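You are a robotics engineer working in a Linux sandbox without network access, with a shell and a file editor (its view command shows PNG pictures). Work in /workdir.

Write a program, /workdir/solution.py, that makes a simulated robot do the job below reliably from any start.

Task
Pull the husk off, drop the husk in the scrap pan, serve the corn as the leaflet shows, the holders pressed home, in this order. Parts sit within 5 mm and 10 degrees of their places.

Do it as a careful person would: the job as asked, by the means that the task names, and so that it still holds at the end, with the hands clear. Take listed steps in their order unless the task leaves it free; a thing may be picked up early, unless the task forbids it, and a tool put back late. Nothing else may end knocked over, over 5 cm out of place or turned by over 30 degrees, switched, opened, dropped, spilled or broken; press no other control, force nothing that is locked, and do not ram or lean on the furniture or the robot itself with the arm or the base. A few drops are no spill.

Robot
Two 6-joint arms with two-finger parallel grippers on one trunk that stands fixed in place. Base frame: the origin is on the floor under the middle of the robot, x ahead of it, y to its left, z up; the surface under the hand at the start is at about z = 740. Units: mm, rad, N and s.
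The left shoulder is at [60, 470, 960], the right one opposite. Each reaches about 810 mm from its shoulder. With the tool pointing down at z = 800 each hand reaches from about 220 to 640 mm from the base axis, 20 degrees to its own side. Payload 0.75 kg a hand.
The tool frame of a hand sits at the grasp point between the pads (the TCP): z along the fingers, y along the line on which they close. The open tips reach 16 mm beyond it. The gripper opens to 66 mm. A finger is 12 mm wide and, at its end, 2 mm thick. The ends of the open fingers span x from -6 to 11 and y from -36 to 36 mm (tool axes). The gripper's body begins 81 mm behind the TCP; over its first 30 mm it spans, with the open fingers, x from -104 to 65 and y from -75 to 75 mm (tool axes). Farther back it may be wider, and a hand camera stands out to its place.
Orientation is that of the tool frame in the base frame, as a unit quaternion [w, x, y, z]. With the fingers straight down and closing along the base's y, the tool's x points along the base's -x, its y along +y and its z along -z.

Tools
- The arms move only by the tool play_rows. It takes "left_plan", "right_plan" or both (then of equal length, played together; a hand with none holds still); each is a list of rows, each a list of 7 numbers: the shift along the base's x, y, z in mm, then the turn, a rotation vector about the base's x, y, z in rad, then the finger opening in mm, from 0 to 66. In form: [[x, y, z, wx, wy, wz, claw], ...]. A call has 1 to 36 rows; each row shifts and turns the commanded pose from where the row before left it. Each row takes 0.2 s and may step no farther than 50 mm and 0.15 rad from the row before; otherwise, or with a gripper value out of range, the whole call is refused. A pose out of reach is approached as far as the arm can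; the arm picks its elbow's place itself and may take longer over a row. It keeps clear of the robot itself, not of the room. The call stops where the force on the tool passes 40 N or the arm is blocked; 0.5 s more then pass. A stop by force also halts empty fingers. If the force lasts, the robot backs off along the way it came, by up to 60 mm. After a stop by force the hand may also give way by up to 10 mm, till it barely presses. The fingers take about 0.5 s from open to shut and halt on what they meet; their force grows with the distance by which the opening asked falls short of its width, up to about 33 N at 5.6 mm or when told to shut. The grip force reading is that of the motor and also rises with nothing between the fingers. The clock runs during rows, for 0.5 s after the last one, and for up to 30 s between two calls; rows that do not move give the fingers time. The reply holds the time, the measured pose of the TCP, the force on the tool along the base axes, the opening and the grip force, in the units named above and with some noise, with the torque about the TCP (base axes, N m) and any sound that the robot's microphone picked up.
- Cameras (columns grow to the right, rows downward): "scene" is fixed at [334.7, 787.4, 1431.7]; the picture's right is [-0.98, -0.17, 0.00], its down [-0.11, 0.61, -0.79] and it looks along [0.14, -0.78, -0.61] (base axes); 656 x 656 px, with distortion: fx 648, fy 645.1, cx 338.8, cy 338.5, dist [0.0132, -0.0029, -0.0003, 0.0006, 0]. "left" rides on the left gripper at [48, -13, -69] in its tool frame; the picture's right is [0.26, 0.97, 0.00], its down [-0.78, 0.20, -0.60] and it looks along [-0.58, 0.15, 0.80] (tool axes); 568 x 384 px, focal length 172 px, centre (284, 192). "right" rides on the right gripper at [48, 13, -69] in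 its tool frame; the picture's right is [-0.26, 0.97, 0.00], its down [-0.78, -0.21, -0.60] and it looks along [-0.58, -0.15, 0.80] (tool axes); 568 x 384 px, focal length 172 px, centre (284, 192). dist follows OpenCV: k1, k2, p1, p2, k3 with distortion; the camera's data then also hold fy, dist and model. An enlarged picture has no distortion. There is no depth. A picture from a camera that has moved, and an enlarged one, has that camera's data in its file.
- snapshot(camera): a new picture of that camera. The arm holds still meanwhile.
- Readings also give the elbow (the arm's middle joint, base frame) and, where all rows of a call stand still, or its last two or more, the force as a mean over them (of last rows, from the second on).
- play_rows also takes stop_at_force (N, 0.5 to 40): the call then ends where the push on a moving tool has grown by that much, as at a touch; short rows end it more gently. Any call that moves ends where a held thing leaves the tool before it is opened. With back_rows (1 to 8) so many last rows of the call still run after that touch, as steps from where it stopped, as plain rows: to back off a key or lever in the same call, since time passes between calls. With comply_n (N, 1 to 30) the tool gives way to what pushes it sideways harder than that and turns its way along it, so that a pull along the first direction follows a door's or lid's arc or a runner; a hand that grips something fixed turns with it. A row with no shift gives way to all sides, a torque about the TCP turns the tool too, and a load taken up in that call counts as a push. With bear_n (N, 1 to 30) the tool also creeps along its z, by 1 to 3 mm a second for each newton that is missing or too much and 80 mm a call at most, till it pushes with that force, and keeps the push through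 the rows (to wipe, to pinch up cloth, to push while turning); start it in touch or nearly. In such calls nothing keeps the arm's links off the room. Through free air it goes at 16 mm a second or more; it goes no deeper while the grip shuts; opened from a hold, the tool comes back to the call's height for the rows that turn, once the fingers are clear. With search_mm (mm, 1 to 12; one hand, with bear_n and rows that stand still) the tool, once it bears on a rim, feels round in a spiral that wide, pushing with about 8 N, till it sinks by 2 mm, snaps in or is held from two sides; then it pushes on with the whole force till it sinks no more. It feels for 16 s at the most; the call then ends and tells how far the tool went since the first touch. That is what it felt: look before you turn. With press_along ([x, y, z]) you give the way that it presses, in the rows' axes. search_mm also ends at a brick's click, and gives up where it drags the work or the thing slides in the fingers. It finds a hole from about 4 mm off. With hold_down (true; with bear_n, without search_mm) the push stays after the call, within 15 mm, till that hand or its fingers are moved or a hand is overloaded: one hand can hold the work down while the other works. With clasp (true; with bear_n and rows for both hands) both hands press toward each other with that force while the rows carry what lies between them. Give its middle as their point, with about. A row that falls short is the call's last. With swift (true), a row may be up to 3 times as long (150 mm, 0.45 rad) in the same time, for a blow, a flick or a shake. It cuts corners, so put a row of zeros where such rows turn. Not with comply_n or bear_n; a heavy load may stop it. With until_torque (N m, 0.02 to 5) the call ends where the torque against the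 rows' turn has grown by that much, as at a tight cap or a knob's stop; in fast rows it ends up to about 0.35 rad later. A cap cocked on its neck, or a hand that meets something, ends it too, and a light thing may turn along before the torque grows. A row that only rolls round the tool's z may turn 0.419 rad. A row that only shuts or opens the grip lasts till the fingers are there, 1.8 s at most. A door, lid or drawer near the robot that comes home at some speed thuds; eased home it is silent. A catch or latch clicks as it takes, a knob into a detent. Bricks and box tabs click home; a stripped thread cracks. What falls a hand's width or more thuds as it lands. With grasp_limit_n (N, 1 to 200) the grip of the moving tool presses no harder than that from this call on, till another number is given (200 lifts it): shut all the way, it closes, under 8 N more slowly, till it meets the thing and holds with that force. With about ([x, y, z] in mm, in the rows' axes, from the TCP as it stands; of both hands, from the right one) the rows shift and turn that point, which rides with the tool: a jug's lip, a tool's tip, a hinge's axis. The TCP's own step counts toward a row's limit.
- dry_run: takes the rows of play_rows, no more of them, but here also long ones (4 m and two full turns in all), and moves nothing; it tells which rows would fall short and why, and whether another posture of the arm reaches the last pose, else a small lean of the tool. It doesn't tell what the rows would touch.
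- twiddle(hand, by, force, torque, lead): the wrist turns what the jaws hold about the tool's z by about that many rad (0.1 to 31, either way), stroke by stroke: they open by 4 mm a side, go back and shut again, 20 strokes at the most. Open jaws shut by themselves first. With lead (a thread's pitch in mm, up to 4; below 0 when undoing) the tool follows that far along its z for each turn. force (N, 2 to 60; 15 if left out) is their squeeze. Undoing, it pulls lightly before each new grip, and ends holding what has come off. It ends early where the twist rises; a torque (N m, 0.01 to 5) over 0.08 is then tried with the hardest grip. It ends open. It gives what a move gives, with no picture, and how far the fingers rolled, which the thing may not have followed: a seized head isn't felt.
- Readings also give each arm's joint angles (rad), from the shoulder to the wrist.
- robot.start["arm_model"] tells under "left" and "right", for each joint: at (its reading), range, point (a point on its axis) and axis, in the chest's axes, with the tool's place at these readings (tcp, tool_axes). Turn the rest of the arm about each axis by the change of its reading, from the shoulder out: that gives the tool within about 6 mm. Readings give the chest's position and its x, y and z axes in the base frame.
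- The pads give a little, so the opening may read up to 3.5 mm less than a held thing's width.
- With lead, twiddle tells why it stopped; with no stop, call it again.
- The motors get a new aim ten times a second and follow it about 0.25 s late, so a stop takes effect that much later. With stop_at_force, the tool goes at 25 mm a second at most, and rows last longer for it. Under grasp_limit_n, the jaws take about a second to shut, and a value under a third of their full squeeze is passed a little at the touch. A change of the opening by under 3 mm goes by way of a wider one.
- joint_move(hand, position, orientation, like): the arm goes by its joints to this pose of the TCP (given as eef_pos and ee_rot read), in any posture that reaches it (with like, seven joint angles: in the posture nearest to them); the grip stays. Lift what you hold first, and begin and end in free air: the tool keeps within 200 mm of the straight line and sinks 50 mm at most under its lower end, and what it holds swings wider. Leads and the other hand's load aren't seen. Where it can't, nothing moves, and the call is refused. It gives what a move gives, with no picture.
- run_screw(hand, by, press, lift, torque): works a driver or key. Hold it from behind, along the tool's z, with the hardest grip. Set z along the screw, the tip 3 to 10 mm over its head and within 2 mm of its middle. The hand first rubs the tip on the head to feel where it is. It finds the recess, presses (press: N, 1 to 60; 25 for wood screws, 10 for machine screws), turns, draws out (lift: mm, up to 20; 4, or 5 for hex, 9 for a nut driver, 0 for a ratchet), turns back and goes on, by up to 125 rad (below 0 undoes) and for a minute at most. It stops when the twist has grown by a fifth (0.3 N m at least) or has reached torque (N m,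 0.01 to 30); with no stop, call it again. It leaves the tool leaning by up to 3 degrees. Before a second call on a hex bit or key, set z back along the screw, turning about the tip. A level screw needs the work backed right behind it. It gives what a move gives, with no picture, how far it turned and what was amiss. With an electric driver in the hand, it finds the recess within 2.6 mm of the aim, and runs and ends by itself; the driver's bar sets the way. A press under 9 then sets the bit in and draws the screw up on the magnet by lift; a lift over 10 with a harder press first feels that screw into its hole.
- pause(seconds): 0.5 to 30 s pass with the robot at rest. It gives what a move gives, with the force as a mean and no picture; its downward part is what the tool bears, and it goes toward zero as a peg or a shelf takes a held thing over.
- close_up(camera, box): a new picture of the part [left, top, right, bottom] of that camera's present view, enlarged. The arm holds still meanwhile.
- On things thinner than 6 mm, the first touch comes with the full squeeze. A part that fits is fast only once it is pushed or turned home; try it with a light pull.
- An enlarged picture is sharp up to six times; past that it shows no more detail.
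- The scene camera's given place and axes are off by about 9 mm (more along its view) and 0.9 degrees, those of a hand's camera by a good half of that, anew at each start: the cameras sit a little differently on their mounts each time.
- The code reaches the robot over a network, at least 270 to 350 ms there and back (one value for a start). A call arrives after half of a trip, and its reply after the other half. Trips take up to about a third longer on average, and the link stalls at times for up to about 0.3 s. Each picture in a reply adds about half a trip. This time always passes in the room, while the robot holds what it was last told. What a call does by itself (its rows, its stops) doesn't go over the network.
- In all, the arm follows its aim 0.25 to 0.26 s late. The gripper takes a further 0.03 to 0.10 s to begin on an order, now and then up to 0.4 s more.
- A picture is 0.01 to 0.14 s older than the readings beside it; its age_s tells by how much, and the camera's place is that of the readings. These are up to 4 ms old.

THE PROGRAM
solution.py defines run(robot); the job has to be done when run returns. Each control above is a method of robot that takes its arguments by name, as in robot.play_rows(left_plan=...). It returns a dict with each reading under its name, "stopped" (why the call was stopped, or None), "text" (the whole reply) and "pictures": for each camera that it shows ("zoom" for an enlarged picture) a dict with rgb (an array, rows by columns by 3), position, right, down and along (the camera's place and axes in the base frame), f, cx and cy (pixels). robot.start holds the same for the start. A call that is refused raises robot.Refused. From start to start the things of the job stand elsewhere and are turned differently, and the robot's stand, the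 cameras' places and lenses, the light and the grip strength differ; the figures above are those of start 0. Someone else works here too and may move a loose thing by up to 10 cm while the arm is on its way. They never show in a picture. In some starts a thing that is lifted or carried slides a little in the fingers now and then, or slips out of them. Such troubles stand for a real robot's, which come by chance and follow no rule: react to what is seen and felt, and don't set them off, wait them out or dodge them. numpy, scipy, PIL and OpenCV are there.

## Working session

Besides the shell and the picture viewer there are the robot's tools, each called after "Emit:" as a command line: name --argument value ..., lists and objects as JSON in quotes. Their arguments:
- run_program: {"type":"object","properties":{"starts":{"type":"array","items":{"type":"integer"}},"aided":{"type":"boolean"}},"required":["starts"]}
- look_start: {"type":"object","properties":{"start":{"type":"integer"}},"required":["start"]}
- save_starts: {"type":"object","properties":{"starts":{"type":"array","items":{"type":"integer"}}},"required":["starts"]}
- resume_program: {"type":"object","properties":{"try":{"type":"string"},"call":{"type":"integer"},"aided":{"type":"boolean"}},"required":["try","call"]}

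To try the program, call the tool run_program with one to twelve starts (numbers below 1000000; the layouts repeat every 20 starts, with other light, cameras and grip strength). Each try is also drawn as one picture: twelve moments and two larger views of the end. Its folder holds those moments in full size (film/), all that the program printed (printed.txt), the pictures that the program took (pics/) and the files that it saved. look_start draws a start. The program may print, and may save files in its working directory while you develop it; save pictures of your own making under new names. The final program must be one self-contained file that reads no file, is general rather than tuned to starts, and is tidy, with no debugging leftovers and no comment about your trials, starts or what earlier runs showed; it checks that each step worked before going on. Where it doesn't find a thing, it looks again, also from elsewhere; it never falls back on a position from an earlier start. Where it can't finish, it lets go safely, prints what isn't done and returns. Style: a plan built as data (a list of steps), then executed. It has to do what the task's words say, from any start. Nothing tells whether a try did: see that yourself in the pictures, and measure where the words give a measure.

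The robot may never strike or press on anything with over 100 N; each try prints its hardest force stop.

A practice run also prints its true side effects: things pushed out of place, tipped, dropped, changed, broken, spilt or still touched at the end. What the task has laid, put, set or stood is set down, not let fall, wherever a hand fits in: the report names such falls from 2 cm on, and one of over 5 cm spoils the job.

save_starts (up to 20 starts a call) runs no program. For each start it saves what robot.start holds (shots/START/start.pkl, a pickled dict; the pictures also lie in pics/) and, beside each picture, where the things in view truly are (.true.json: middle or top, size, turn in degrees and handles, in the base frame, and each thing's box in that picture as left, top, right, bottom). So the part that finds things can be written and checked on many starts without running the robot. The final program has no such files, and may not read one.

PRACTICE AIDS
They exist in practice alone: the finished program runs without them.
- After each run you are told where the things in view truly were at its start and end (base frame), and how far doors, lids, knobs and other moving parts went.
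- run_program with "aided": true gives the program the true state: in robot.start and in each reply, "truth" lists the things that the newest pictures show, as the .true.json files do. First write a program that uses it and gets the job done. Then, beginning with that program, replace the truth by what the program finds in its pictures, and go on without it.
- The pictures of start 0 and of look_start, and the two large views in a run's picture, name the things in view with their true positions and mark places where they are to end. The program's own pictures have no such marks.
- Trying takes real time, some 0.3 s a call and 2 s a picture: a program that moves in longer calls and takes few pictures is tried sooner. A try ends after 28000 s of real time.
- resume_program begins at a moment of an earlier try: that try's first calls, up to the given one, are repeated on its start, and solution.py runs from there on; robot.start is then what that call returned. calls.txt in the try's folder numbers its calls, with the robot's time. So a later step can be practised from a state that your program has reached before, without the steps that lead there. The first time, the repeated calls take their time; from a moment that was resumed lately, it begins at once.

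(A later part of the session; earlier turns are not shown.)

```bash
cd /workdir; cat src/e_things.py src/f_scene.py src/g_grips.py src/m_survey.py
```

```text
# ---------------------------------------------------------------- round things
# Each has its axis along the z of its frame.

def along(point, axis):
    """A frame at a point with its z along an axis; its x is level."""
    z = unit(axis)
    x = unit(np.cross(UP, z)) if abs(z[2]) < 0.999 else unit(np.cross([0, 1, 0], z))
    return Pose(point, np.stack([x, np.cross(z, x), z], 1))


def greenness(c):
    return np.minimum(c[..., 1] - c[..., 0], 1.5 * (c[..., 1] - c[..., 2])) / (c.sum(-1) + 0.3)


def holder_green(c):
    return 1.5 * np.clip(greenness(c), -0.02, 0.14)


def leaf_green(c):
    return 3.5 * np.clip(greenness(c), -0.06, 0.03)


def corn_yellow(c):
    red = np.maximum(c[..., 0] - c[..., 1], 0)
    return 2.5 * np.clip((c[..., 1] - c[..., 2] - 1.7 * red) / (c.sum(-1) + 0.3), -0.03, 0.09)


def china_white(c):
    """Brightness; in glare, only white has all of its blue."""
    return 0.3 * (c[..., 1] + c[..., 2]) + 1.5 * np.clip(c.min(-1) - 0.9, 0, 0.1)


def tin_grey(c):
    blue = blueness(c)
    return 1.5 * np.where(blue < 0.05, np.clip(blue, -0.12, 0), -0.12)


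class Kind:
    """A kind of round thing.

    It has a mass, a colour that sets it off, and convex parts as they look. rest is the height of its axis when it
    lies, and rough tells how far its outline may stray from the parts (mm)."""

    def __init__(self, name, mass, colour, rest, rough, *parts):
        self.name, self.mass, self.colour, self.rest, self.rough = name, mass, colour, rest, rough
        self.parts = [turned_part(*profile) for profile in parts]
        self.points = np.vstack([turned_part(*filled_in(profile)) for profile in parts])
        self.radius = self.points[:, 0].max()
        self.ends = vec(self.points[:, 2].min(), self.points[:, 2].max())


# A holder's frame lies under its collar, and z points along the handle, away from the spike.
# An ear is a cob in its husk. Ear and husk have the frame of that cob, and z points to the husk's tip.
# The other frames lie in the middle.
SPIKE, HANDLE = 20.0, 40.0
COB_RADIUS, COB_END, COB_AXIS_Z = 22.0, 75.0, 30.5
CROCK_HALF = 18.0

HOLDER = Kind("holder", 0.0, holder_green, 10, 2.2, [(0, 10.9), (0.8, 11.25), (3, 11.25), (5, 8.3)],
              [(5, 8.1), (35, 8.1), (39, 7), (HANDLE, 6)])
COLLAR_RIM = circle(vec(0, 0, 3), HOLDER.radius, 120)
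COB = Kind("cob", 0.2, corn_yellow, COB_RADIUS, 5,
           [(s * z, r) for s in (-1, 1) for z, r in ((76.5, 17), (75, 20.5), (71, 23.2), (62, 24.2), (20, 24.2))])
LEAVES = [(-36, 28), (20, 28), (80, 28), (108, 23), (122, 15), (132, 7)]
HUSK = Kind("husk", 0.04, leaf_green, 26, 5, LEAVES)
EAR = Kind("ear", 0.24, corn_yellow, 26, 5, LEAVES, [(-76.5, 17), (-75, 20.5), (-71, 23.2), (-62, 24.2), (-30, 24.2)])
CROCK = Kind("crock", 0.08, china_white, 22, 0.8, [(-CROCK_HALF, 22), (CROCK_HALF, 22)])

# Doubt about a pose: mm along its own x, y and z, and rad about its x and y.
STANDING, LYING = vec(7, 7, 0.4, 0.005, 0.005), vec(6, 0.5, 10, 0.01, 0.08)
IN_THE_AIR, IN_OWN_HAND = vec(1.5, 1.5, 4, 0.05, 0.04), vec(2, 2, 2, 0.06, 0.06)
HANGING, PERCHED = vec(2, 2, 1.5, 0.005, 0.005), vec(5, 5, 6, 0.005, 0.005)


def fit_pose(view, guess, doubt, features, reaches):
    def pose(x):
        return guess * Pose(np.zeros(3), np.eye(3)).nudged(np.r_[x * doubt, 0])

    fit = EdgeFit(view, lambda x: pose(x).inverse() * view.pose, np.zeros(5), features, reaches)
    fit.pose, fit.quality = pose(fit.x), fit.share
    return fit


def husk_at_tip(view, pose):
    """Whether the top of a lying ear is green toward its tip, and greener than at its bare end."""
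    def green(first, last):
        x, z = np.meshgrid(np.arange(-12, 13, 3), np.arange(first, last, 3))
        top = pose.outer(np.stack([x, np.full(x.shape, 21), z], -1))
        return np.median(greenness(view.sample(view.image, view.project(top))))

    return green(-30, 70) > max(0.004, green(-70, -42) + 0.005)


def fit_round(view, kind, guess, doubt):
    """Fits a round thing near a guessed pose. The fit's quality is low unless all sides that show are matched."""
    def outline(eye):
        return silhouette(kind.parts, eye, max(0.5, 1.5 * np.linalg.norm(eye.p) / view.f))

    view = view.coarser(max(1, kind.rough / 2 * view.f / np.linalg.norm(guess.p - view.pose.p)))
    reaches = np.geomspace(7 + kind.rough, kind.rough, 4)[[0, 1, 2, 3, 3]]
    fit = fit_pose(view, guess, doubt, [(unhidden(view, outline), colour_step(kind.colour))], reaches)
    if fit.score:
        eye = fit.pose.inverse() * view.pose
        fit.quality = min(fit.share, fit.score / (0.6 * len(outline(eye))))
        if abs(unit(eye.p)[2]) < 0.9:
            ends = np.abs(fit.points[:, 2] - kind.ends.mean()) > 0.46 * np.ptp(kind.ends)
            fit.quality = min(fit.quality, 0.2 + fit.good[ends].sum() / (ends.sum() + 2))
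    return fit


def fit_held(view, kind, guess):
    """Fits a thing in the camera's own hand.

    Of a holder, the collar and the handle's end stand clear, and the curve of the collar's rim tells its tilt.
    The crock is seen from its top, which does not tell its tilt; it hangs as it stood."""
    def ends(eye):
        edges = silhouette(HOLDER.parts, eye, 0.4)
        beside_spike = np.abs(np.cross(unit(eye.p * [1, 1, 0]), edges[:, :3])[:, 2]) > 3
        return edges[(edges[:, 2] < 4.5) & beside_spike | (edges[:, 2] > HANDLE - 2.5)]

    def rim(eye):
        return COLLAR_RIM[COLLAR_RIM[:, :2] @ unit(eye.p[:2]) > 4]

    def sides(profile):
        green = np.pad(greenness(profile), ((0, 0), (2, 2)), "edge")
        return green[:, :-6], green[:, 6:], profile[:, 2:] - profile[:, :-2]

    def green_ends(profile):
        inner, outer, step = sides(profile)
        return np.linalg.norm(step, axis=-1) * (inner - outer > 0.03)

    def green_brightens(profile):
        inner, outer, step = sides(profile)
        return step[..., 1] * (np.minimum(inner, outer) > 0.03)

    if kind is not HOLDER:
        return fit_round(view, kind, guess, HANGING if kind is CROCK else IN_OWN_HAND)
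    return fit_pose(view, guess, IN_OWN_HAND, [(ends, green_ends), (rim, green_brightens)], (5, 3, 2, 1.2, 0.7, 0.6))


def fit_stuck(view, guess):
    """Fits a holder that sticks in a cob, by the part of its handle that the cob does not hide."""
    def handle(eye):
        edges = silhouette(HOLDER.parts, eye, 0.8)
        return edges[edges[:, 2] > HANDLE / 2]

    view = view.coarser(max(1, HOLDER.rough / 2 * view.f / np.linalg.norm(guess.p - view.pose.p)))
    features = [(unhidden(view, handle), colour_step(holder_green))]
    fit = best(fit_pose(view, guess.shifted(mm * guess.R[:, 2]), LYING, features, (8, 5, 3, 2.2, 2.2))
               for mm in (0, -6, 8, 15))
    if fit.score:
        tip = fit.points[:, 2] > HANDLE - 5.1
        fit.quality = min(fit.share, fit.good[tip].sum() / (tip.sum() + 4))
    return fit


def box_distance(points, half, radius=0.0):
    """Signed distance to a box round the origin, with these half sizes and rounded edges."""
    out = np.abs(points) - half + radius
    return np.linalg.norm(np.maximum(out, 0), axis=-1) + np.minimum(out.max(-1), 0) - radius


def patches(view, colour, near, reach, half, radius, yaws=(0,), count=8):
    """Level frames round a point in which a rounded box stands out in a colour, with its contrast, best first."""
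    step = max(1.5, min(half) / 14)
    size = int((np.hypot(*half) + 12) / step)
    span = step * np.arange(-int(reach / step) - size, int(reach / step) + size + 1)
    ground = near + np.stack([*np.meshgrid(span, span), np.zeros((len(span),) * 2)], -1)
    pixels = view.project(ground)
    seen = (view.shows(pixels) & (view.sample(finger_mask(view).astype(np.uint8), pixels) == 0)).astype(np.float32)
    value = colour(view.sample(view.image, pixels)).astype(np.float32) * seen
    stencil = (ground - near)[len(span) // 2 - size:, len(span) // 2 - size:][:2 * size + 1, :2 * size + 1]
    contrasts = []
    for yaw in yaws:
        depth = box_distance((stencil @ rot_z(yaw))[..., :2], half, radius)
        bands = [(band / band.sum()).astype(np.float32) for band in (abs(depth + 9) < 8, abs(depth - 6.5) < 4.5)]
        (inner, outer), shares = ([cv2.filter2D(image, -1, band) for band in bands] for image in (value, seen))
        shown = np.clip(np.minimum(*shares), 0, 1)
        contrasts.append((inner / np.maximum(shares[0], 0.1) - outer / np.maximum(shares[1], 0.1))
                         * np.sqrt(shown) * (shown > 0.35))
    contrast = np.max(contrasts, 0) * (np.linalg.norm(ground - near, axis=-1) < reach)
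    found = []
    while len(found) < count and contrast.max() > 0.015:
        top = np.unravel_index(contrast.argmax(), contrast.shape)
        frame = Pose(ground[top], rot_z(yaws[np.argmax([c[top] for c in contrasts])]))
        found.append((frame, contrast[top]))
        contrast[box_distance(frame.inner(ground)[..., :2], half, radius) < 0.5 * min(half)] = 0
    return found


def find_lying(view, kind, near, reach, count):
    """Fits of things of this kind whose axes lie level round a point."""
    half, fits = vec(np.ptp(kind.ends) / 2, kind.radius), []
    for frame, _ in patches(view, kind.colour, near, reach, half, 8, np.arange(0, 180, 6) * DEG, count):
        guesses = [along(frame.p - kind.ends.mean() * axis, axis) for axis in (frame.R[:, 0], -frame.R[:, 0])]
        both = [fit_round(view, kind, guess, LYING) for guess in guesses]
        fits.append(best(fit for fit in both if kind is not EAR or husk_at_tip(view, fit.pose)))
    return [fit for fit in fits if fit]


def find_standing(view, kind, near, reach, count):
    """Fits of things of this kind that stand round a point."""
    middle = kind.ends.mean() * UP
    found = patches(view, kind.colour, near + middle, reach, vec(1, 1) * kind.radius, kind.radius, count=count)
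    return [fit_round(view, kind, along(frame.p - middle, UP), STANDING) for frame, _ in found]


PAN_HALF = vec(137.5, 62.5, 50)


def find_pan(view, near):
    """The pan's frame on the table, with x along it toward the left; or None."""
    rim = vec(*near[:2], TABLE + PAN_HALF[2])
    for frame, contrast in patches(view, tin_grey, rim, 200, PAN_HALF[:2], 15, np.arange(44, 137, 2) * DEG, 1):
        if contrast > 0.045:
            return frame.shifted(-PAN_HALF[2] * UP)
    return None


def leaves_in_pan(view, pan):
    """The part of the pan's floor that leaves are seen to cover."""
    x, y = np.meshgrid(np.arange(-120, 121, 3), np.arange(-45, 46, 3))
    pixels = view.project(pan.outer(np.stack([x, y, 0 * x + 35], -1)))
    seen = view.shows(pixels) & (view.sample(finger_mask(view).astype(np.uint8), pixels) == 0)
    return np.mean(seen & (greenness(view.sample(view.image, pixels)) > 0.004))


def find_hole(view, guess, outward, leeway):
    """The ray to the dark dot in a cob's end face, no farther aside from a guessed point than the leeway; or None."""
    face, step = along(guess, outward), 0.25
    u, v = np.meshgrid(np.arange(-16, 16, step), np.arange(-34, 34, step))
    pixels = view.project(face.outer(np.stack([u, v, 0 * u], -1)))
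    image = cv2.GaussianBlur(view.sample(view.image, pixels), (0, 0), 0.5 / step)
    corn = (2 * image[..., 0] - image[..., 2]) * view.shows(pixels)
    ring = np.sort([np.roll(corn, np.round(p[:2] / step).astype(int), (0, 1)) for p in circle(0, 4.5, 12)], 0)[2]
    contrast = (ring - corn) / (ring + 0.1) * view.shows(pixels, 8) * (np.abs(u) < leeway) * (np.abs(v) < 29)
    top = np.unravel_index(contrast.argmax(), u.shape)
    if contrast[top] < 0.2:
        return None
    dark = np.clip(0.7 * ring[top] + 0.3 * corn[top] - corn, 0, 0.3 * (ring[top] - corn[top]))
    dark *= np.hypot(u - u[top], v - v[top]) < 4
    return unit(face.outer(vec((dark * u).sum(), (dark * v).sum(), 0) / dark.sum()) - view.pose.p)


def cob_shift(before, after, hole, outward):
    """How far outward a cob has moved between two pictures, by its end face and the kernels on top; or None."""
    def details(view, points):
        return view.sample(view.image - cv2.GaussianBlur(view.image, (0, 0), 7), view.project(points))

    angle, length = np.meshgrid(np.arange(-0.7, 0.7, 0.025), np.arange(-15, 0, 0.5))
    top = np.stack([COB_RADIUS * np.sin(angle), COB_RADIUS * np.cos(angle), length], -1).reshape(-1, 3)
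    u, v = np.meshgrid(np.arange(-23, 23, 0.6), np.arange(-14, 23, 0.8))
    beside_spike = (np.hypot(u, v) < 22.5) & ((np.abs(u) > 4.5) | (v > 6))
    face = along(hole, outward)
    points = face.outer(np.vstack([top, np.stack([u, v, 0 * u], -1)[beside_spike]]))
    points = points[before.shows(before.project(points), 3)]
    if len(points) < 300:
        return None
    shifts = np.array([(x, 0, z) for x in np.linspace(-1.4, 1.4, 5) for z in np.arange(-12, 12, 0.3)])
    moved = points + (shifts @ face.R.T)[:, None]
    shown = after.shows(after.project(moved))[..., None]
    a, b = details(before, points[None]) * shown, details(after, moved) * shown
    likeness = (a * b).sum((1, 2)) / np.sqrt((a * a).sum((1, 2)) * (b * b).sum((1, 2)) + 1e-9)
    log("likeness %.2f" % likeness.max(), round(shifts[likeness.argmax(), 2], 1))
    return shifts[likeness.argmax(), 2] if likeness.max() > 0.28 else None


# ---------------------------------------------------------------- what stands where

BOARD_TOP, BLOCK_TOP, PAN_FLOOR = TABLE + 12, TABLE + 36, TABLE + 4
BOARD_HALF, BLOCK_HALF, TRAY_HALF = vec(150, 137, 12), vec(45, 90, 36), vec(60, 135, 12)
PEG_ROWS = vec(-74, 2)      # along the y of the cobs' board
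ROOM = 8.0      # mm that the hands like to keep from what they pass


class Thing:
    """A round thing."""

    def __init__(self, kind, pose):
        self.kind, self.pose = kind, pose
        self.placed = False     # it has come to its place
        self.doubted = False    # it may have been pushed since it was seen
        self.holders = {}       # of a cob: those that stick in it, by the side
        self.presses = 0        # how often they have been pressed in; twice for a press in which both snapped

    def seen_from(self, frame):
        return Thing(self.kind, frame.inverse() * self.pose)

    @property
    def axis(self):
        return self.pose.R[:, 2]

    @property
    def upright(self):
        return self.axis[2] > 0.9

    def distance(self, points):
        x, y, z = np.moveaxis(self.pose.inner(points), -1, 0)
        half = vec(self.kind.radius, np.ptp(self.kind.ends) / 2)
        return box_distance(np.stack([np.hypot(x, y), z - self.kind.ends.mean()], -1), half)

    def surroundings(self):
        """The corners of a box round it, with some room."""
        return self.pose.outer([(x, y, z) for x in (-1, 1) for y in (-1, 1) for z in self.kind.ends + [-9, 9]]
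                               * vec(self.kind.radius + 9, self.kind.radius + 9, 1))


def hand_points(width):
    """Points all over the side of the hand that faces the work, in the tool's frame."""
    points = []
    for z in np.r_[np.arange(-58, TIP_Z, 4.5), TIP_Z]:
        back, front, thick = (np.interp(z, FINGER_SECTIONS[:, 0], FINGER_SECTIONS[:, k]) for k in (1, 2, 3))
        points += [(x, s * (width / 2 * GAP_PER_WIDTH + t), z)
                   for x in np.linspace(back, front, 3) for t in (0, thick) for s in (-1, 1)]
    for a, b, half in (((-25, -81), (25, -81), 75), ((-25, -81), (-102, -96), 25), ((-102, -96), (-111, -117), 25),
                       ((-111, -117), (-45, -210), 35), ((40, -70), (65, -78), 35), ((65, -78), (45, -210), 35)):
        points += [(x, y, z) for x, z in np.linspace(a, b, 8) for y in np.linspace(-half, half, half // 6)]
    return np.array(points)


class Scene:
    """What is known of the table: the frames of the dishes and boards, and the things that no hand holds."""

    def __init__(self):
        self.server = self.server_found = self.pan = None
        self.board = self.tray = self.block = None      # the cobs' board, the holders' board and the block on it
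        self.things = []
        self.served = []    # the cobs in their grooves
        self.lost = []      # things that are not where they were

    def loose(self, kind):
        return [thing for thing in self.things if thing.kind is kind and not thing.placed]

    def groove(self, number):
        return along(self.server.outer([GROOVES[number], 0, COB_AXIS_Z]), self.server.R[:, 1])

    def ring(self):
        return along(self.server.outer([RING_X, 0, PLATE_Z + CROCK_HALF]), UP)

    def move_server(self, pose):
        for thing in self.things:
            if thing.placed:
                thing.pose = pose * self.server.inverse() * thing.pose
        self.server = pose

    def boxes(self):
        """The pan and the boards: frame, half sizes and the height at which things rest on them."""
        boxes = ((self.pan, PAN_HALF, PAN_FLOOR), (self.block, BLOCK_HALF, BLOCK_TOP),
                 (self.tray, TRAY_HALF, BOARD_TOP), (self.board, BOARD_HALF, BOARD_TOP))
        return [box for box in boxes if box[0]]

    def support(self, points):
        """The heights of what lies under these points."""
        heights = [TABLE + server_height(*self.server.inner(points).T[:2])]
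        heights += [top * np.all(np.abs(frame.inner(points)[:, :2]) < half[:2], 1) for frame, half, top in self.boxes()]
        return np.max(heights, 0)

    def at_rest(self, kind, pose):
        """The pose of the crock, or of a lying thing, once it is level and on what is under it."""
        if kind is CROCK:
            return along(vec(*pose.p[:2], self.support(pose.p[None])[0] + CROCK_HALF), UP)
        height = self.support(pose.outer(np.outer(0.8 * np.linspace(*kind.ends, 9), UP))).max() + kind.rest
        return along(vec(*pose.p[:2], height), pose.R[:, 2] * [1, 1, 0])

    def distances(self, points, but=()):
        """How near these points come to the table, the server, and each box and thing."""
        x, y, z = self.server.inner(points).T
        found = [z, np.maximum(np.maximum(np.abs(x) - PLATE_X, np.abs(y) - PLATE_Y), z - server_height(x, y))]
        found += [box_distance(frame.inner(points), half) for frame, half, _ in self.boxes()]
        found += [thing.distance(points) for thing in self.things if thing not in but]
        return np.array([d.min() for d in found])

    def squeeze(self, arm, poses, width, but=(), cargo=np.zeros((0, 3))):
        """How tight it is for a hand in these poses: 0 with room to spare, infinite if it can't be there."""
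        if any(arm.solve(pose) is None for pose in poses):
            return np.inf
        points = np.vstack([hand_points(width), cargo])
        gaps = self.distances(np.vstack([pose.outer(points) for pose in poses]), but)
        return np.inf if gaps.min() < -0.5 else (np.maximum(ROOM - gaps, 0) ** 2).sum()


def roomiest(options, squeeze):
    """The option with the least squeeze, earlier ones being favoured; None if none will do."""
    costs = [squeeze(option) + 0.7 * rank for rank, option in enumerate(options)]
    return options[np.argmin(costs)] if costs and min(costs) < np.inf else None


# ---------------------------------------------------------------- grips

PAD_X = 2.7       # the middle of the fingertips along the tool's x
OPENING = {HOLDER: 32, COB: 62, EAR: 66, HUSK: 66, CROCK: 62}
LET_GO = {HOLDER: 26, COB: 54, EAR: 62, HUSK: 62, CROCK: 56}
GRIPPED = {HOLDER: (9, 18), COB: (35, 48), EAR: (37, 57), HUSK: (40, 57), CROCK: (35, 47)}


def in_hand(angle, at, depth):
    """The pose in the tool's frame of a round thing that is gripped at its own z = at, so deep beyond the TCP.

    Its -z makes this angle (degrees) with the fingers, toward the camera's side."""
    R = rot_y(angle * DEG + np.pi)
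    return Pose(vec(PAD_X, 0, depth) - at * R[:, 2], R)


def aim(held, place, wrist):
    """The tool pose that has a held round thing in a place, with the wrist off to this side of its axis."""
    def frame(z, side):
        x = unit(side - (side @ z) * z)
        return np.stack([x, np.cross(z, x), z], 1)

    R = frame(place.R[:, 2], wrist) @ frame(held.R[:, 2], -UP).T
    return Pose(place.p - R @ held.p, R)


class Grip:
    """A way to take a thing: its pose in the hand, the wrist's side, and how far back and up the hand starts."""

    def __init__(self, held, wrist, back=0, up=0):
        self.held, self.wrist, self.back, self.up = held, wrist, back, up
        self.width = None      # the opening that is chosen for it

    def pose(self, place, away=0.0):
        """The tool's pose; away runs from 0 in the grip to 1 where the hand starts."""
        pose = aim(self.held, place, self.wrist)
        return pose.shifted(away * (self.up * UP - self.back * pose.R[:, 2]))


def banked(place, angles=(0, 14, -14, 27, -27)):
    """Sides for the wrist above a lying thing."""
    return [np.cos(a * DEG) * UP + np.sin(a * DEG) * place.R[:, 0] for a in angles]


def lying_grips(place, angles, at, depth=7, back=0, up=60):
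    return [Grip(in_hand(angle, at, depth), wrist, back, up) for wrist in banked(place) for angle in angles]


def standing_grips(held, heading, spread, back, up, step=10):
    """Grips with the fingers pointing about this heading, give or take the spread (degrees)."""
    turns = sorted(range(-spread, spread + 1, step), key=abs)
    return [Grip(held, -level(heading + a * DEG), back, up) for a in turns]


# ---------------------------------------------------------------- getting ready

WOOD = vec(1.135, 1, 0.815)      # the table's hue in a balanced picture


def viewpoint(arm, target, heading, lean, roll, distance):
    """A pose that has the target in the free part of the hand's picture; angles in degrees, as for the right hand."""
    m = INWARD[arm.side]
    R = tool_axes(m * heading * DEG, lean * DEG) @ rot_z(m * roll * DEG)
    sight = R @ arm.mount.R @ unit(vec(0, -0.35, 1))
    return arm.raised(Pose(target - distance * sight - R @ arm.mount.p, R))


def first_sight(rig, arm, server):
    """Looks over the middle of the table until the server is seen."""
    spots = [vec(440, y, TABLE) for y in (0, -90, 90, 0)]
    for target, distance in zip(([server.p] if server else []) + spots, (300, 300, 330, 330, 380)):
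        rig.go(arm, viewpoint(arm, target, 90, 35, 0, distance))
        fit = seek_server(rig.look(arm))
        if fit:
            return fit.server
    raise Trouble("the server was not found")


def find_mount(rig, arm, server):
    for shift in (-45, -20, -70):
        above = server.outer([shift, -10 * INWARD[arm.side], 120])
        rig.go(arm, arm.raised(Pose(above, tool_axes(INWARD[arm.side] * 90 * DEG, 35 * DEG))))
        mount = calibrate_mount(rig.look(arm, (194, 100, 374, 222)))
        if mount:
            return mount
    raise Trouble(f"the {arm.side} camera does not see its fingers")


def white_balance(views, server):
    """The gains that give the wood round the server the same hue for every camera."""
    points = np.array([(x, y, 0) for x in range(-150, 200, 4) for y in range(-130, 131, 4)])
    points = server.outer(points[box_distance(points[:, :2], vec(PLATE_X, PLATE_Y)) > 12])
    colours = np.vstack([view.sample(view.image, view.project(points))[view.shows(view.project(points))]
                         for view in views])
    wood = colours[(blueness(colours) < -0.045) & (colours.max(1) < 0.98) & (colours.min(1) > 0.3)]
    return WOOD / np.median(wood / wood[:, 1:2], 0)


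def calibrate(rig):
    """Measures the joint offsets and camera mounts of both arms against the server, and returns its pose."""
    server, sightings = None, []
    for arm in rig.arms:
        server = first_sight(rig, arm, server)
        arm.mount = find_mount(rig, arm, server)
        for angles in ((90, 30, -10, 260), (110, 55, -60, 270), (-30, 40, 90, 270), (30, 40, 0, 270)):
            rig.go(arm, viewpoint(arm, server.p, *angles))
            view = rig.look(arm)
            fit = seek_server(view, server)
            if fit:
                sightings.append((view, fit))
        rig.park(arm)
    while all(sum(view.arm is arm for view, _ in sightings) >= 3 for arm in rig.arms):
        server, errors, misses = adjust_arms(sightings, server)
        log("calibration", misses.max().round(2), min(round(float(f.share), 2) for _, f in sightings), len(misses))
        if misses.max() < 1.3:
            for arm in rig.arms:
                arm.offset, arm.mount = errors[arm][:6], arm.mount.nudged(errors[arm][6:])
                arm.gains = arm.gains * white_balance([view for view, _ in sightings if view.arm is arm], server)
            return server
        del sightings[misses.argmax()]
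    raise Trouble("the views of the server do not agree")
```

```bash
cd /workdir; cat src/n_handle.py
```

```text
# ---------------------------------------------------------------- looking things up

LOOKOUTS = [("right", 450, -290), ("left", 440, 255), ("right", 430, -70), ("left", 430, 70),
            ("right", 380, -380), ("left", 380, 390), ("right", 540, -200), ("left", 540, 200),
            ("right", 330, -170), ("left", 330, 170), ("left", 520, 400)]
FOOT = {HOLDER: BLOCK_TOP, CROCK: BOARD_TOP + CROCK_HALF}      # the height of the frames of things that stand


def lookouts(rig, near):
    """Yields pictures of the table from one place after another, those near a point first, and their middles."""
    for side, x, y in sorted(LOOKOUTS, key=lambda spot: np.hypot(spot[1] - near[0], spot[2] - near[1])):
        arm = getattr(rig, side)
        rig.go(arm, viewpoint(arm, vec(x, y, TABLE + 35), 90, 12, 0, 370))
        yield rig.look(arm), vec(x, y, 0)


def new_things(known, kind, fits, least):
    """Things for the good fits that do not belong to any known one, best first."""
    found = []
    for fit in sorted(fits, key=lambda fit: -fit.quality):
        core = fit.pose.outer(np.outer(kind.ends.mean() + np.ptp(kind.ends) * vec(-0.3, 0, 0.3), UP))
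        if fit.quality > least and all(other.distance(core).min() > 0 for other in known + found):
            found.append(Thing(kind, fit.pose))
    return found


def row_frame(things, heading):
    """The frame on the table under the middle of things in rows; its x lies along them, near this heading."""
    points = np.array([thing.pose.p for thing in things]) * [1, 1, 0]
    middle = points.mean(0)
    lengthwise = heading_of(np.linalg.svd(points - middle)[2][0])
    return planar(*middle[:2], heading + wrap(2 * (lengthwise - heading)) / 2)


def survey_right(rig, scene):
    """Finds the pan, and the holders in their block."""
    for view, spot in lookouts(rig, vec(450, -400)):
        scene.pan = scene.pan or find_pan(view, spot + [50, 0, 0])
        fits = find_standing(view, HOLDER, spot + BLOCK_TOP * UP, 220, 8)
        holders = new_things([], HOLDER, fits, 0.25)
        log("holders", [round(f.quality, 2) for f in fits], scene.pan and scene.pan.p)
        if scene.pan and len(holders) == 8:
            block = row_frame(holders, 90 * DEG) * Pose(np.zeros(3), rot_z(-90 * DEG))
            if all(np.all(np.abs(block.inner(h.pose.p)[:2]) < BLOCK_HALF[:2] - 10) for h in holders):
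                scene.block, scene.tray = block, block.shifted(-36 * block.R[:, 1])
                scene.things += holders
                return
    raise Trouble("the pan and the eight holders were not found")


def survey_left(rig, scene):
    """Finds the ear, the bare cobs and their board."""
    for view, spot in lookouts(rig, vec(440, 280)):
        found = []
        for kind, count in ((EAR, 1), (COB, 3)):
            fits = find_lying(view, kind, spot + (BOARD_TOP + kind.rest) * UP, 220, 6)
            log(kind.name, [round(f.quality, 2) for f in fits])
            found += new_things(found, kind, fits, 0.3)[:count]
        if len(found) == 4:
            row = row_frame(found[1:], 0)
            scene.board = row.shifted(row.R @ vec(-39, 38, 0))
            scene.things += found
            return
    raise Trouble("the ear and the three bare cobs were not found")


def candidates(rig, kind, near):
    """Yields pictures, with the fits of this kind in them. Each lookout first enlarges the place round a point."""
    def fits(view, spot, reach):
        found = find_standing(view, kind, spot + FOOT[kind] * UP, reach, 14) if kind in FOOT else []
        return found if kind is CROCK else found + find_lying(view, kind, spot + (TABLE + 8 + kind.rest) * UP, reach, 12)

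    near = near * [1, 1, 0]
    for view, spot in lookouts(rig, near):
        if view.shows(view.project(near + BOARD_TOP * UP), 20):
            enlarged = rig.look_closely(view.arm, near + turned_part((BOARD_TOP, 120 + np.ptp(kind.ends) / 2)))
            yield enlarged, fits(enlarged, near, 120)
        yield view, fits(view, spot, 220)


def search(rig, scene, kind, near):
    """Looks from one place after another until no thing of this kind is lost, or all places are tried."""
    for view, fits in candidates(rig, kind, near):
        log("search", kind.name, view.name[:4], [round(f.quality, 2) for f in fits])
        for thing in new_things(scene.things, kind, fits, 0.22):
            lost = [other for other in scene.lost if other.kind is kind]
            if lost and confirm(rig, scene, view, thing):
                scene.things.append(thing)
                scene.lost.remove(lost[0])
        if not any(other.kind is kind for other in scene.lost):
            return


def confirm(rig, scene, view, thing):
    """Tells by an enlarged picture whether a thing is there, and is not just a known one seen against the table."""
    if not thing.upright or thing.kind is CROCK:
        middle = thing.pose.outer(thing.kind.ends.mean() * UP)
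        height = scene.at_rest(thing.kind, thing.pose).p[2]
        thing.pose = thing.pose.shifted(view.on_plane(view.project(middle), height) - middle)
    middle = thing.pose.outer(thing.kind.ends.mean() * UP)
    sight = middle + np.outer(np.arange(0, 70, 4), unit(view.pose.p - middle))
    if any(other.distance(sight).min() < 0 for other in scene.things if other.kind is thing.kind):
        return False
    # The husk in the pan and the pale block can look like a cob.
    ground = scene.support(middle[None])[0]
    if ground == PAN_FLOOR and thing.kind is not HUSK or ground == BLOCK_TOP and thing.kind is COB:
        return False
    fit = fit_round(rig.look_closely(view.arm, thing.surroundings()), thing.kind, thing.pose,
                    STANDING if thing.upright else LYING)
    log("confirm", thing.kind.name, round(fit.quality, 2), fit.pose.p, fit.pose.R[:, 2])
    thing.pose = fit.pose
    return fit.quality > 0.4


def find(rig, scene, kind):
    """The loose things of a kind; lost ones are looked for first."""
    for thing in scene.lost:
        if thing.kind is kind:
            search(rig, scene, kind, thing.pose.p)
            break
    if not scene.loose(kind):
        raise Trouble(f"no {kind.name} was found")
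    return scene.loose(kind)


def mislay(scene, *things):
    for thing in things:
        if thing in scene.things:
            scene.things.remove(thing)
            scene.lost.append(thing)


def see(rig, scene, arm, thing):
    """Looks at a thing from close by and puts its pose right. Returns whether it was seen."""
    kind, resting = thing.kind, thing in scene.things
    doubt = IN_THE_AIR if not resting else STANDING if thing.upright else LYING
    if (doubt is LYING or kind is CROCK) and not thing.placed:
        thing.pose = scene.at_rest(kind, thing.pose)
    view = rig.look(arm)
    fits = [fit_stuck(view, thing.pose) if kind is HOLDER and thing.placed else fit_round(view, kind, thing.pose, doubt)]
    if resting and not thing.placed and fits[0].quality < 0.6:
        fits += (find_standing if thing.upright else find_lying)(view, kind, thing.pose.p, 120, 4)
    others = [other for other in scene.things if other is not thing and other.kind is kind]
    found = new_things(others, kind, fits, 0.35 if kind is HOLDER else 0.42)
    log("see", kind.name, view.name[:4], [round(f.quality, 2) for f in fits[:3]], found and (found[0].pose.p - thing.pose.p).round(1))
    if found:
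        axis = found[0].axis * (np.sign(found[0].axis @ thing.axis) if kind is COB else 1)
        thing.pose = along(found[0].pose.p, axis)
    return bool(found)


def see_held(rig, arm, view=None):
    """Looks how a thing sits in the fingers, in which it may have turned or slid."""
    thing, pads = arm.thing, Pose(vec(PAD_X, 0, 7), np.eye(3))
    thing.pose = arm.pose * arm.held
    view = view or rig.look_closely(arm, thing.surroundings())
    for slides in ([(0, 0)], itertools.product((0, -7, 7), (0, 5))):
        slips = [pads * Pose(vec(x, 0, z), rot_y(a * DEG)) * pads.inverse() for x, z in slides
                 for a in ([0] if thing.kind is CROCK else [0, -10, 10, -20, 20])]
        fit = best(fit_held(view, thing.kind, arm.pose * slip * arm.held) for slip in slips)
        if fit.quality > 0.62:
            break
    log("held", thing.kind.name, view.name[:4], round(fit.quality, 2), (arm.pose.inverse() * fit.pose).p - arm.held.p, np.round(np.arccos(-(arm.pose.inverse() * fit.pose).R[2, 2]) / DEG))
    if fit.quality > 0.35:
        thing.pose, arm.held = fit.pose, arm.pose.inverse() * fit.pose


def see_server(rig, scene, view):
    """Puts the server's pose right as this picture shows it. Returns whether it was seen about where it stood."""
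    known, spread = scene.server, vec(5, 5, 1.5, 0.004, 0.004, 0.02)
    held = [Thing(arm.thing.kind, arm.pose * arm.held) for arm in rig.arms if arm.thing]
    feature = server_feature(view, [thing.seen_from(known) for thing in scene.things + held])

    def fitted(x, shift, reaches):
        return EdgeFit(view, lambda x: known.nudged(x * spread).inverse() * view.pose,
                       x + np.r_[shift, 0, 0, 0] / spread, [feature], reaches)

    # Its edges lie so close together that a fit can settle on the next one.
    rough = best(fitted(0, mm * known.R[:, 0], (7, 4, 2)) for mm in (0, -7, 7))
    fits = {mm: fitted(rough.x, mm * known.R[:, 1], (2.5, 1.6, 1.2)) for mm in (0, -5.5, 5.5)}
    fit = fits[max(fits, key=lambda mm: fits[mm].score - abs(mm))]
    log("server", view.name[:4], round(fit.share, 2), round(fit.score), fit.x * spread * [1, 1, 1, 57, 57, 57])
    if fit.share < 0.3 or fit.score < 15:
        return False
    across = np.abs(fit.points[:, 1]) > GROOVE_END - 1
    if fit.good[across].sum() < 0.35 * across.sum() - 1:
        return False
    seen, middle = known.nudged(fit.x * spread), fit.points[fit.good].mean(0)
    under, yaw = view.on_plane(view.project(seen.outer(middle)), TABLE + middle[2]), heading_of(seen.R[:, 0])
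    scene.move_server(planar(*(under - rot_z(yaw) @ middle)[:2], yaw))
    return True


def find_server(rig, scene):
    """Looks for the server from other places: where it stood, or else anywhere."""
    for view, _ in lookouts(rig, scene.server.p):
        if see_server(rig, scene, view):
            return
        served = [thing.seen_from(scene.server) for thing in scene.things if thing.placed]
        fit = seek_server(view, doubt=0.3, served=served)
        if fit:
            home = scene.server.inverse() * scene.server_found
            scene.move_server(fit.server)
            see_server(rig, scene, view)
            scene.server_found = scene.server * home
            return
    raise Trouble("the server was not found")


def check_server(rig, scene, arm):
    """Looks how the server stands from where a hand is, and returns the picture.

    If the server isn't made out, it is looked for from elsewhere, and the hand comes back to it."""
    view, beside = rig.look(arm), scene.server.inverse() * arm.pose
    if not see_server(rig, scene, view):
        find_server(rig, scene)
        rig.go(arm, scene.server * beside)
        view = rig.look(arm)
        see_server(rig, scene, view)
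    return view


# ---------------------------------------------------------------- taking and leaving

def choose_grip(scene, arm, thing, grips, place=None):
    """The roomiest of the ways that grips(place) lists to take a thing, with its opening; or None."""
    place = place or thing.pose
    for width in (OPENING[thing.kind], LET_GO[thing.kind]):
        grip = roomiest(grips(place), lambda grip: scene.squeeze(
            arm, [grip.pose(place, away) for away in (0, 0.5, 1)], width, [thing]))
        if grip:
            grip.width = width
            return grip
    return None


def first_in_reach(scene, arms, things, grips):
    """The first of these things that one of these hands can take, with that hand."""
    for thing, arm in itertools.product(things, arms):
        if choose_grip(scene, arm, thing, grips):
            return arm, thing
    raise Trouble("what is needed next is out of reach")


def approach(rig, scene, arm, thing, grips, spying):
    """Brings the open hand close to a thing, by sight, and returns the grip to take it with."""
    def come(options):
        grip = choose_grip(scene, arm, thing, options)
        if grip is None:
            raise Trouble(f"the {arm.side} hand cannot get at the {thing.kind.name}")
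        arm.claw = grip.width
        rig.go(arm, grip.pose(thing.pose, 1), alone=thing in scene.loose(thing.kind))
        return grip

    for _ in range(4):
        grip, expected = come(spying or grips), thing.pose
        if not see(rig, scene, arm, thing):
            mislay(scene, *[thing] * (not thing.placed))
            raise Trouble(f"the {thing.kind.name} is not where it was")
        if np.linalg.norm(thing.pose.p - expected.p) < 14 and thing.axis @ expected.R[:, 2] > 0.98:
            return come(grips) if spying else grip
        if thing.kind is HOLDER and thing.upright:
            mislay(scene, *[holder for holder in scene.loose(HOLDER) if holder.upright])
            raise Trouble("the holders do not stand as they did")
    raise Trouble(f"the {thing.kind.name} does not keep still")


def take(rig, scene, arm, thing, grips, spying=None):
    """Takes hold of a thing.

    grips(pose) lists the ways to do so, the best first. The hand looks from where it starts, or else from where
    one of the spying grips would start."""
    grip = approach(rig, scene, arm, thing, grips, spying)
    narrow, wide = GRIPPED[thing.kind]
    try:
        rig.move(arm, grip.pose(thing.pose, 0.7), grip.pose(thing.pose), speed=55)
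        rig.settle(arm, grip.pose(thing.pose))
        if not narrow < rig.grip(arm, 0) < wide:
            raise Trouble(f"the {arm.side} hand missed the {thing.kind.name}")
    except Trouble:
        log("missed", arm.width)
        rig.grip(arm, grip.width)
        rig.move(arm, grip.pose(thing.pose, 1), speed=55, free=False)
        raise
    log("shut", arm.side, thing.kind.name, arm.width, arm.error)
    seen = arm.pose.inverse() * thing.pose
    arm.thing, arm.held = thing, along(seen.p * [1, 0, 1], seen.R[:, 2] * [1, 0, 1])
    if thing in scene.things:
        scene.things.remove(thing)


def let_go(rig, scene, arm, back=0, up=0):
    """Opens the hand and draws it away, back along its fingers and up."""
    thing, arm.thing, arm.bound = arm.thing, None, False
    if thing is not rig.other(arm).thing:
        thing.pose = along((arm.pose * arm.held).p, (arm.pose * arm.held).R[:, 2])
        scene.things.append(thing)
    rig.grip(arm, LET_GO[thing.kind])
    rig.move(arm, arm.pose.shifted(up * UP - back * arm.pose.R[:, 2]), speed=90, free=False)
    return thing


def slipped(arm):
    return arm.thing and arm.width < GRIPPED[arm.thing.kind][0]


def check_hold(*arms):
    for arm in arms:
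        if slipped(arm):
            raise Trouble(f"the {arm.thing.kind.name} slipped out of the {arm.side} hand")


def hand_over(rig, scene, giver, place, wrist, grips):
    """One hand holds its thing out in a place, and the other takes it."""
    taker, thing = rig.other(giver), giver.thing
    rig.go(giver, aim(giver.held, place, wrist))
    check_hold(giver)
    thing.pose = giver.pose * giver.held
    take(rig, scene, taker, thing, grips)
    let_go(rig, scene, giver, back=50)
    check_hold(taker)


def choose_setting(scene, arm, kind, grips, place):
    """The grip with which a hand can best set a thing down in a place, and how tight that is."""
    def squeeze(grip):
        return scene.squeeze(arm, [grip.pose(place).shifted(up * UP) for up in (1.5, 20, 45)], LET_GO[kind])

    grip = roomiest(grips, squeeze)
    return grip, squeeze(grip) if grip else np.inf


def carry(rig, scene, arm, pose):
    """Lifts what the hand holds and takes it to a pose, as low over the table as it can go."""
    start, cargo = arm.pose, arm.held.outer(arm.thing.kind.points)
    for rise in range(24, 80, 12):
        first = start.shifted(rise * UP)
        last = pose.shifted(max(first.p[2] - pose.p[2], 0) * UP)
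        way = [first.towards(last, t) for t in np.linspace(0, 1, 30)]
        smooth = np.linalg.norm(rotvec(pose.R @ start.R.T)) < 100 * DEG and not arm.astray
        if smooth and scene.squeeze(arm, way, arm.width, cargo=cargo) < 10:
            rig.give_way(arm, pose)
            rig.move(arm, first, last, pose, speed=130)
            break
    else:
        rig.go(arm, pose)
    check_hold(arm)


def set_down(rig, arm, wrist, place):
    """Lowers what the hand holds until it is in a place, or meets something."""
    pose = aim(arm.held, place, wrist)
    rig.move(arm, pose.shifted(np.clip(arm.pose.p[2] - pose.p[2], 22, 45) * UP), pose.shifted(21 * UP), speed=45)
    if arm.error[2] > 8:
        raise Trouble(f"something is in the way of the {arm.thing.kind.name}")
    least_lag = arm.error[2]
    for height in (18.5, 16, *range(14, -9, -2)):
        rig.ease({arm: arm.steer(pose.shifted(height * UP), UP)})
        lag = arm.error[2]
        least_lag = min(least_lag, lag)
        log("down", height, arm.error, arm.force)
        if height + lag < 1.5 or lag > max(least_lag + 4, 2.5):
            break
    check_hold(arm)
    log("set down", height, (arm.pose * arm.held).p - place.p, arm.force)


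def stands_in_hand(arm):
    """Whether what a hand holds is gripped from its top."""
    return arm.thing.kind in FOOT and abs(arm.held.R[2, 2]) > 0.7


def free_places(scene, kind, axes, near):
    """Yields poses with one of these axes in which a thing rests flat and clear of all else, near a point first."""
    spots = [vec(x, y, 0) for x in range(290, 560, 12) for y in range(-380, 381, 6 if len(axes) == 1 else 12)]
    for spot, axis in itertools.product(sorted(spots, key=lambda spot: np.linalg.norm((spot - near)[:2])), axes):
        body = along(spot, axis).outer(kind.points[::4])
        heights = scene.support(body + (-5 if kind is CROCK else 8) * unit((body - body.mean(0)) * [1, 1, 0]))
        lift = heights[0] - (body[:, 2].min() if axis[2] else -kind.rest)
        on_pegs = heights[0] == BOARD_TOP and np.abs(scene.board.inner(body)[:, 1:2] - PEG_ROWS).min() < 11
        flat = np.all(heights == heights[0]) and heights[0] in (TABLE, BLOCK_TOP, BOARD_TOP)
        if flat and not (axis[2] and on_pegs) and body[:, 0].min() > 270:
            if scene.distances(body + (lift + 12) * UP).min() > 7:
                yield along(spot + lift * UP, axis)


def put_aside(rig, scene, arm, near, hardship=lambda place: 0):
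    """Sets what a hand holds down in a free place near a point; hardship(place) tells how unfit one is."""
    kind, standing = arm.thing.kind, stands_in_hand(arm)

    def setting(place):
        if standing:
            grips = standing_grips(arm.held, heading_of(place.p - SHOULDER[arm.side]), 30, 0, 0, 15)
            place = place.shifted((SPIKE if kind is HOLDER else 0) * UP)
        else:
            grips = [Grip(arm.held, UP)]
            tips = grips[0].pose(place).outer(hand_points(arm.width))[:, 2].min()
            place = place.shifted(np.clip(place.p[2] - kind.rest + 1 - tips, 0, 15) * UP)
        return place, *choose_setting(scene, arm, kind, grips, place)

    axes = [UP] if standing else [level(a * DEG) for a in (90, -90, 180)]
    settings = (setting(place) for place in free_places(scene, kind, axes, near))
    chosen = roomiest(list(itertools.islice((s for s in settings if s[1]), 25)), lambda s: s[2] + hardship(s[0]))
    if chosen is None:
        raise Trouble(f"there is no place to set the {kind.name} down")
    place, grip, _ = chosen
    log("aside", place.p, place.R[:, 2])
    carry(rig, scene, arm, grip.pose(place).shifted(22 * UP))
    set_down(rig, arm, grip.wrist, place)
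    thing = let_go(rig, scene, arm, up=50)
    if kind is CROCK:
        thing.pose = scene.at_rest(kind, thing.pose)
    elif standing:
        mislay(scene, thing)


def empty_hand(rig, scene, arm):
    if arm.thing:
        put_aside(rig, scene, arm, vec(380, -200 * INWARD[arm.side], 0))
```

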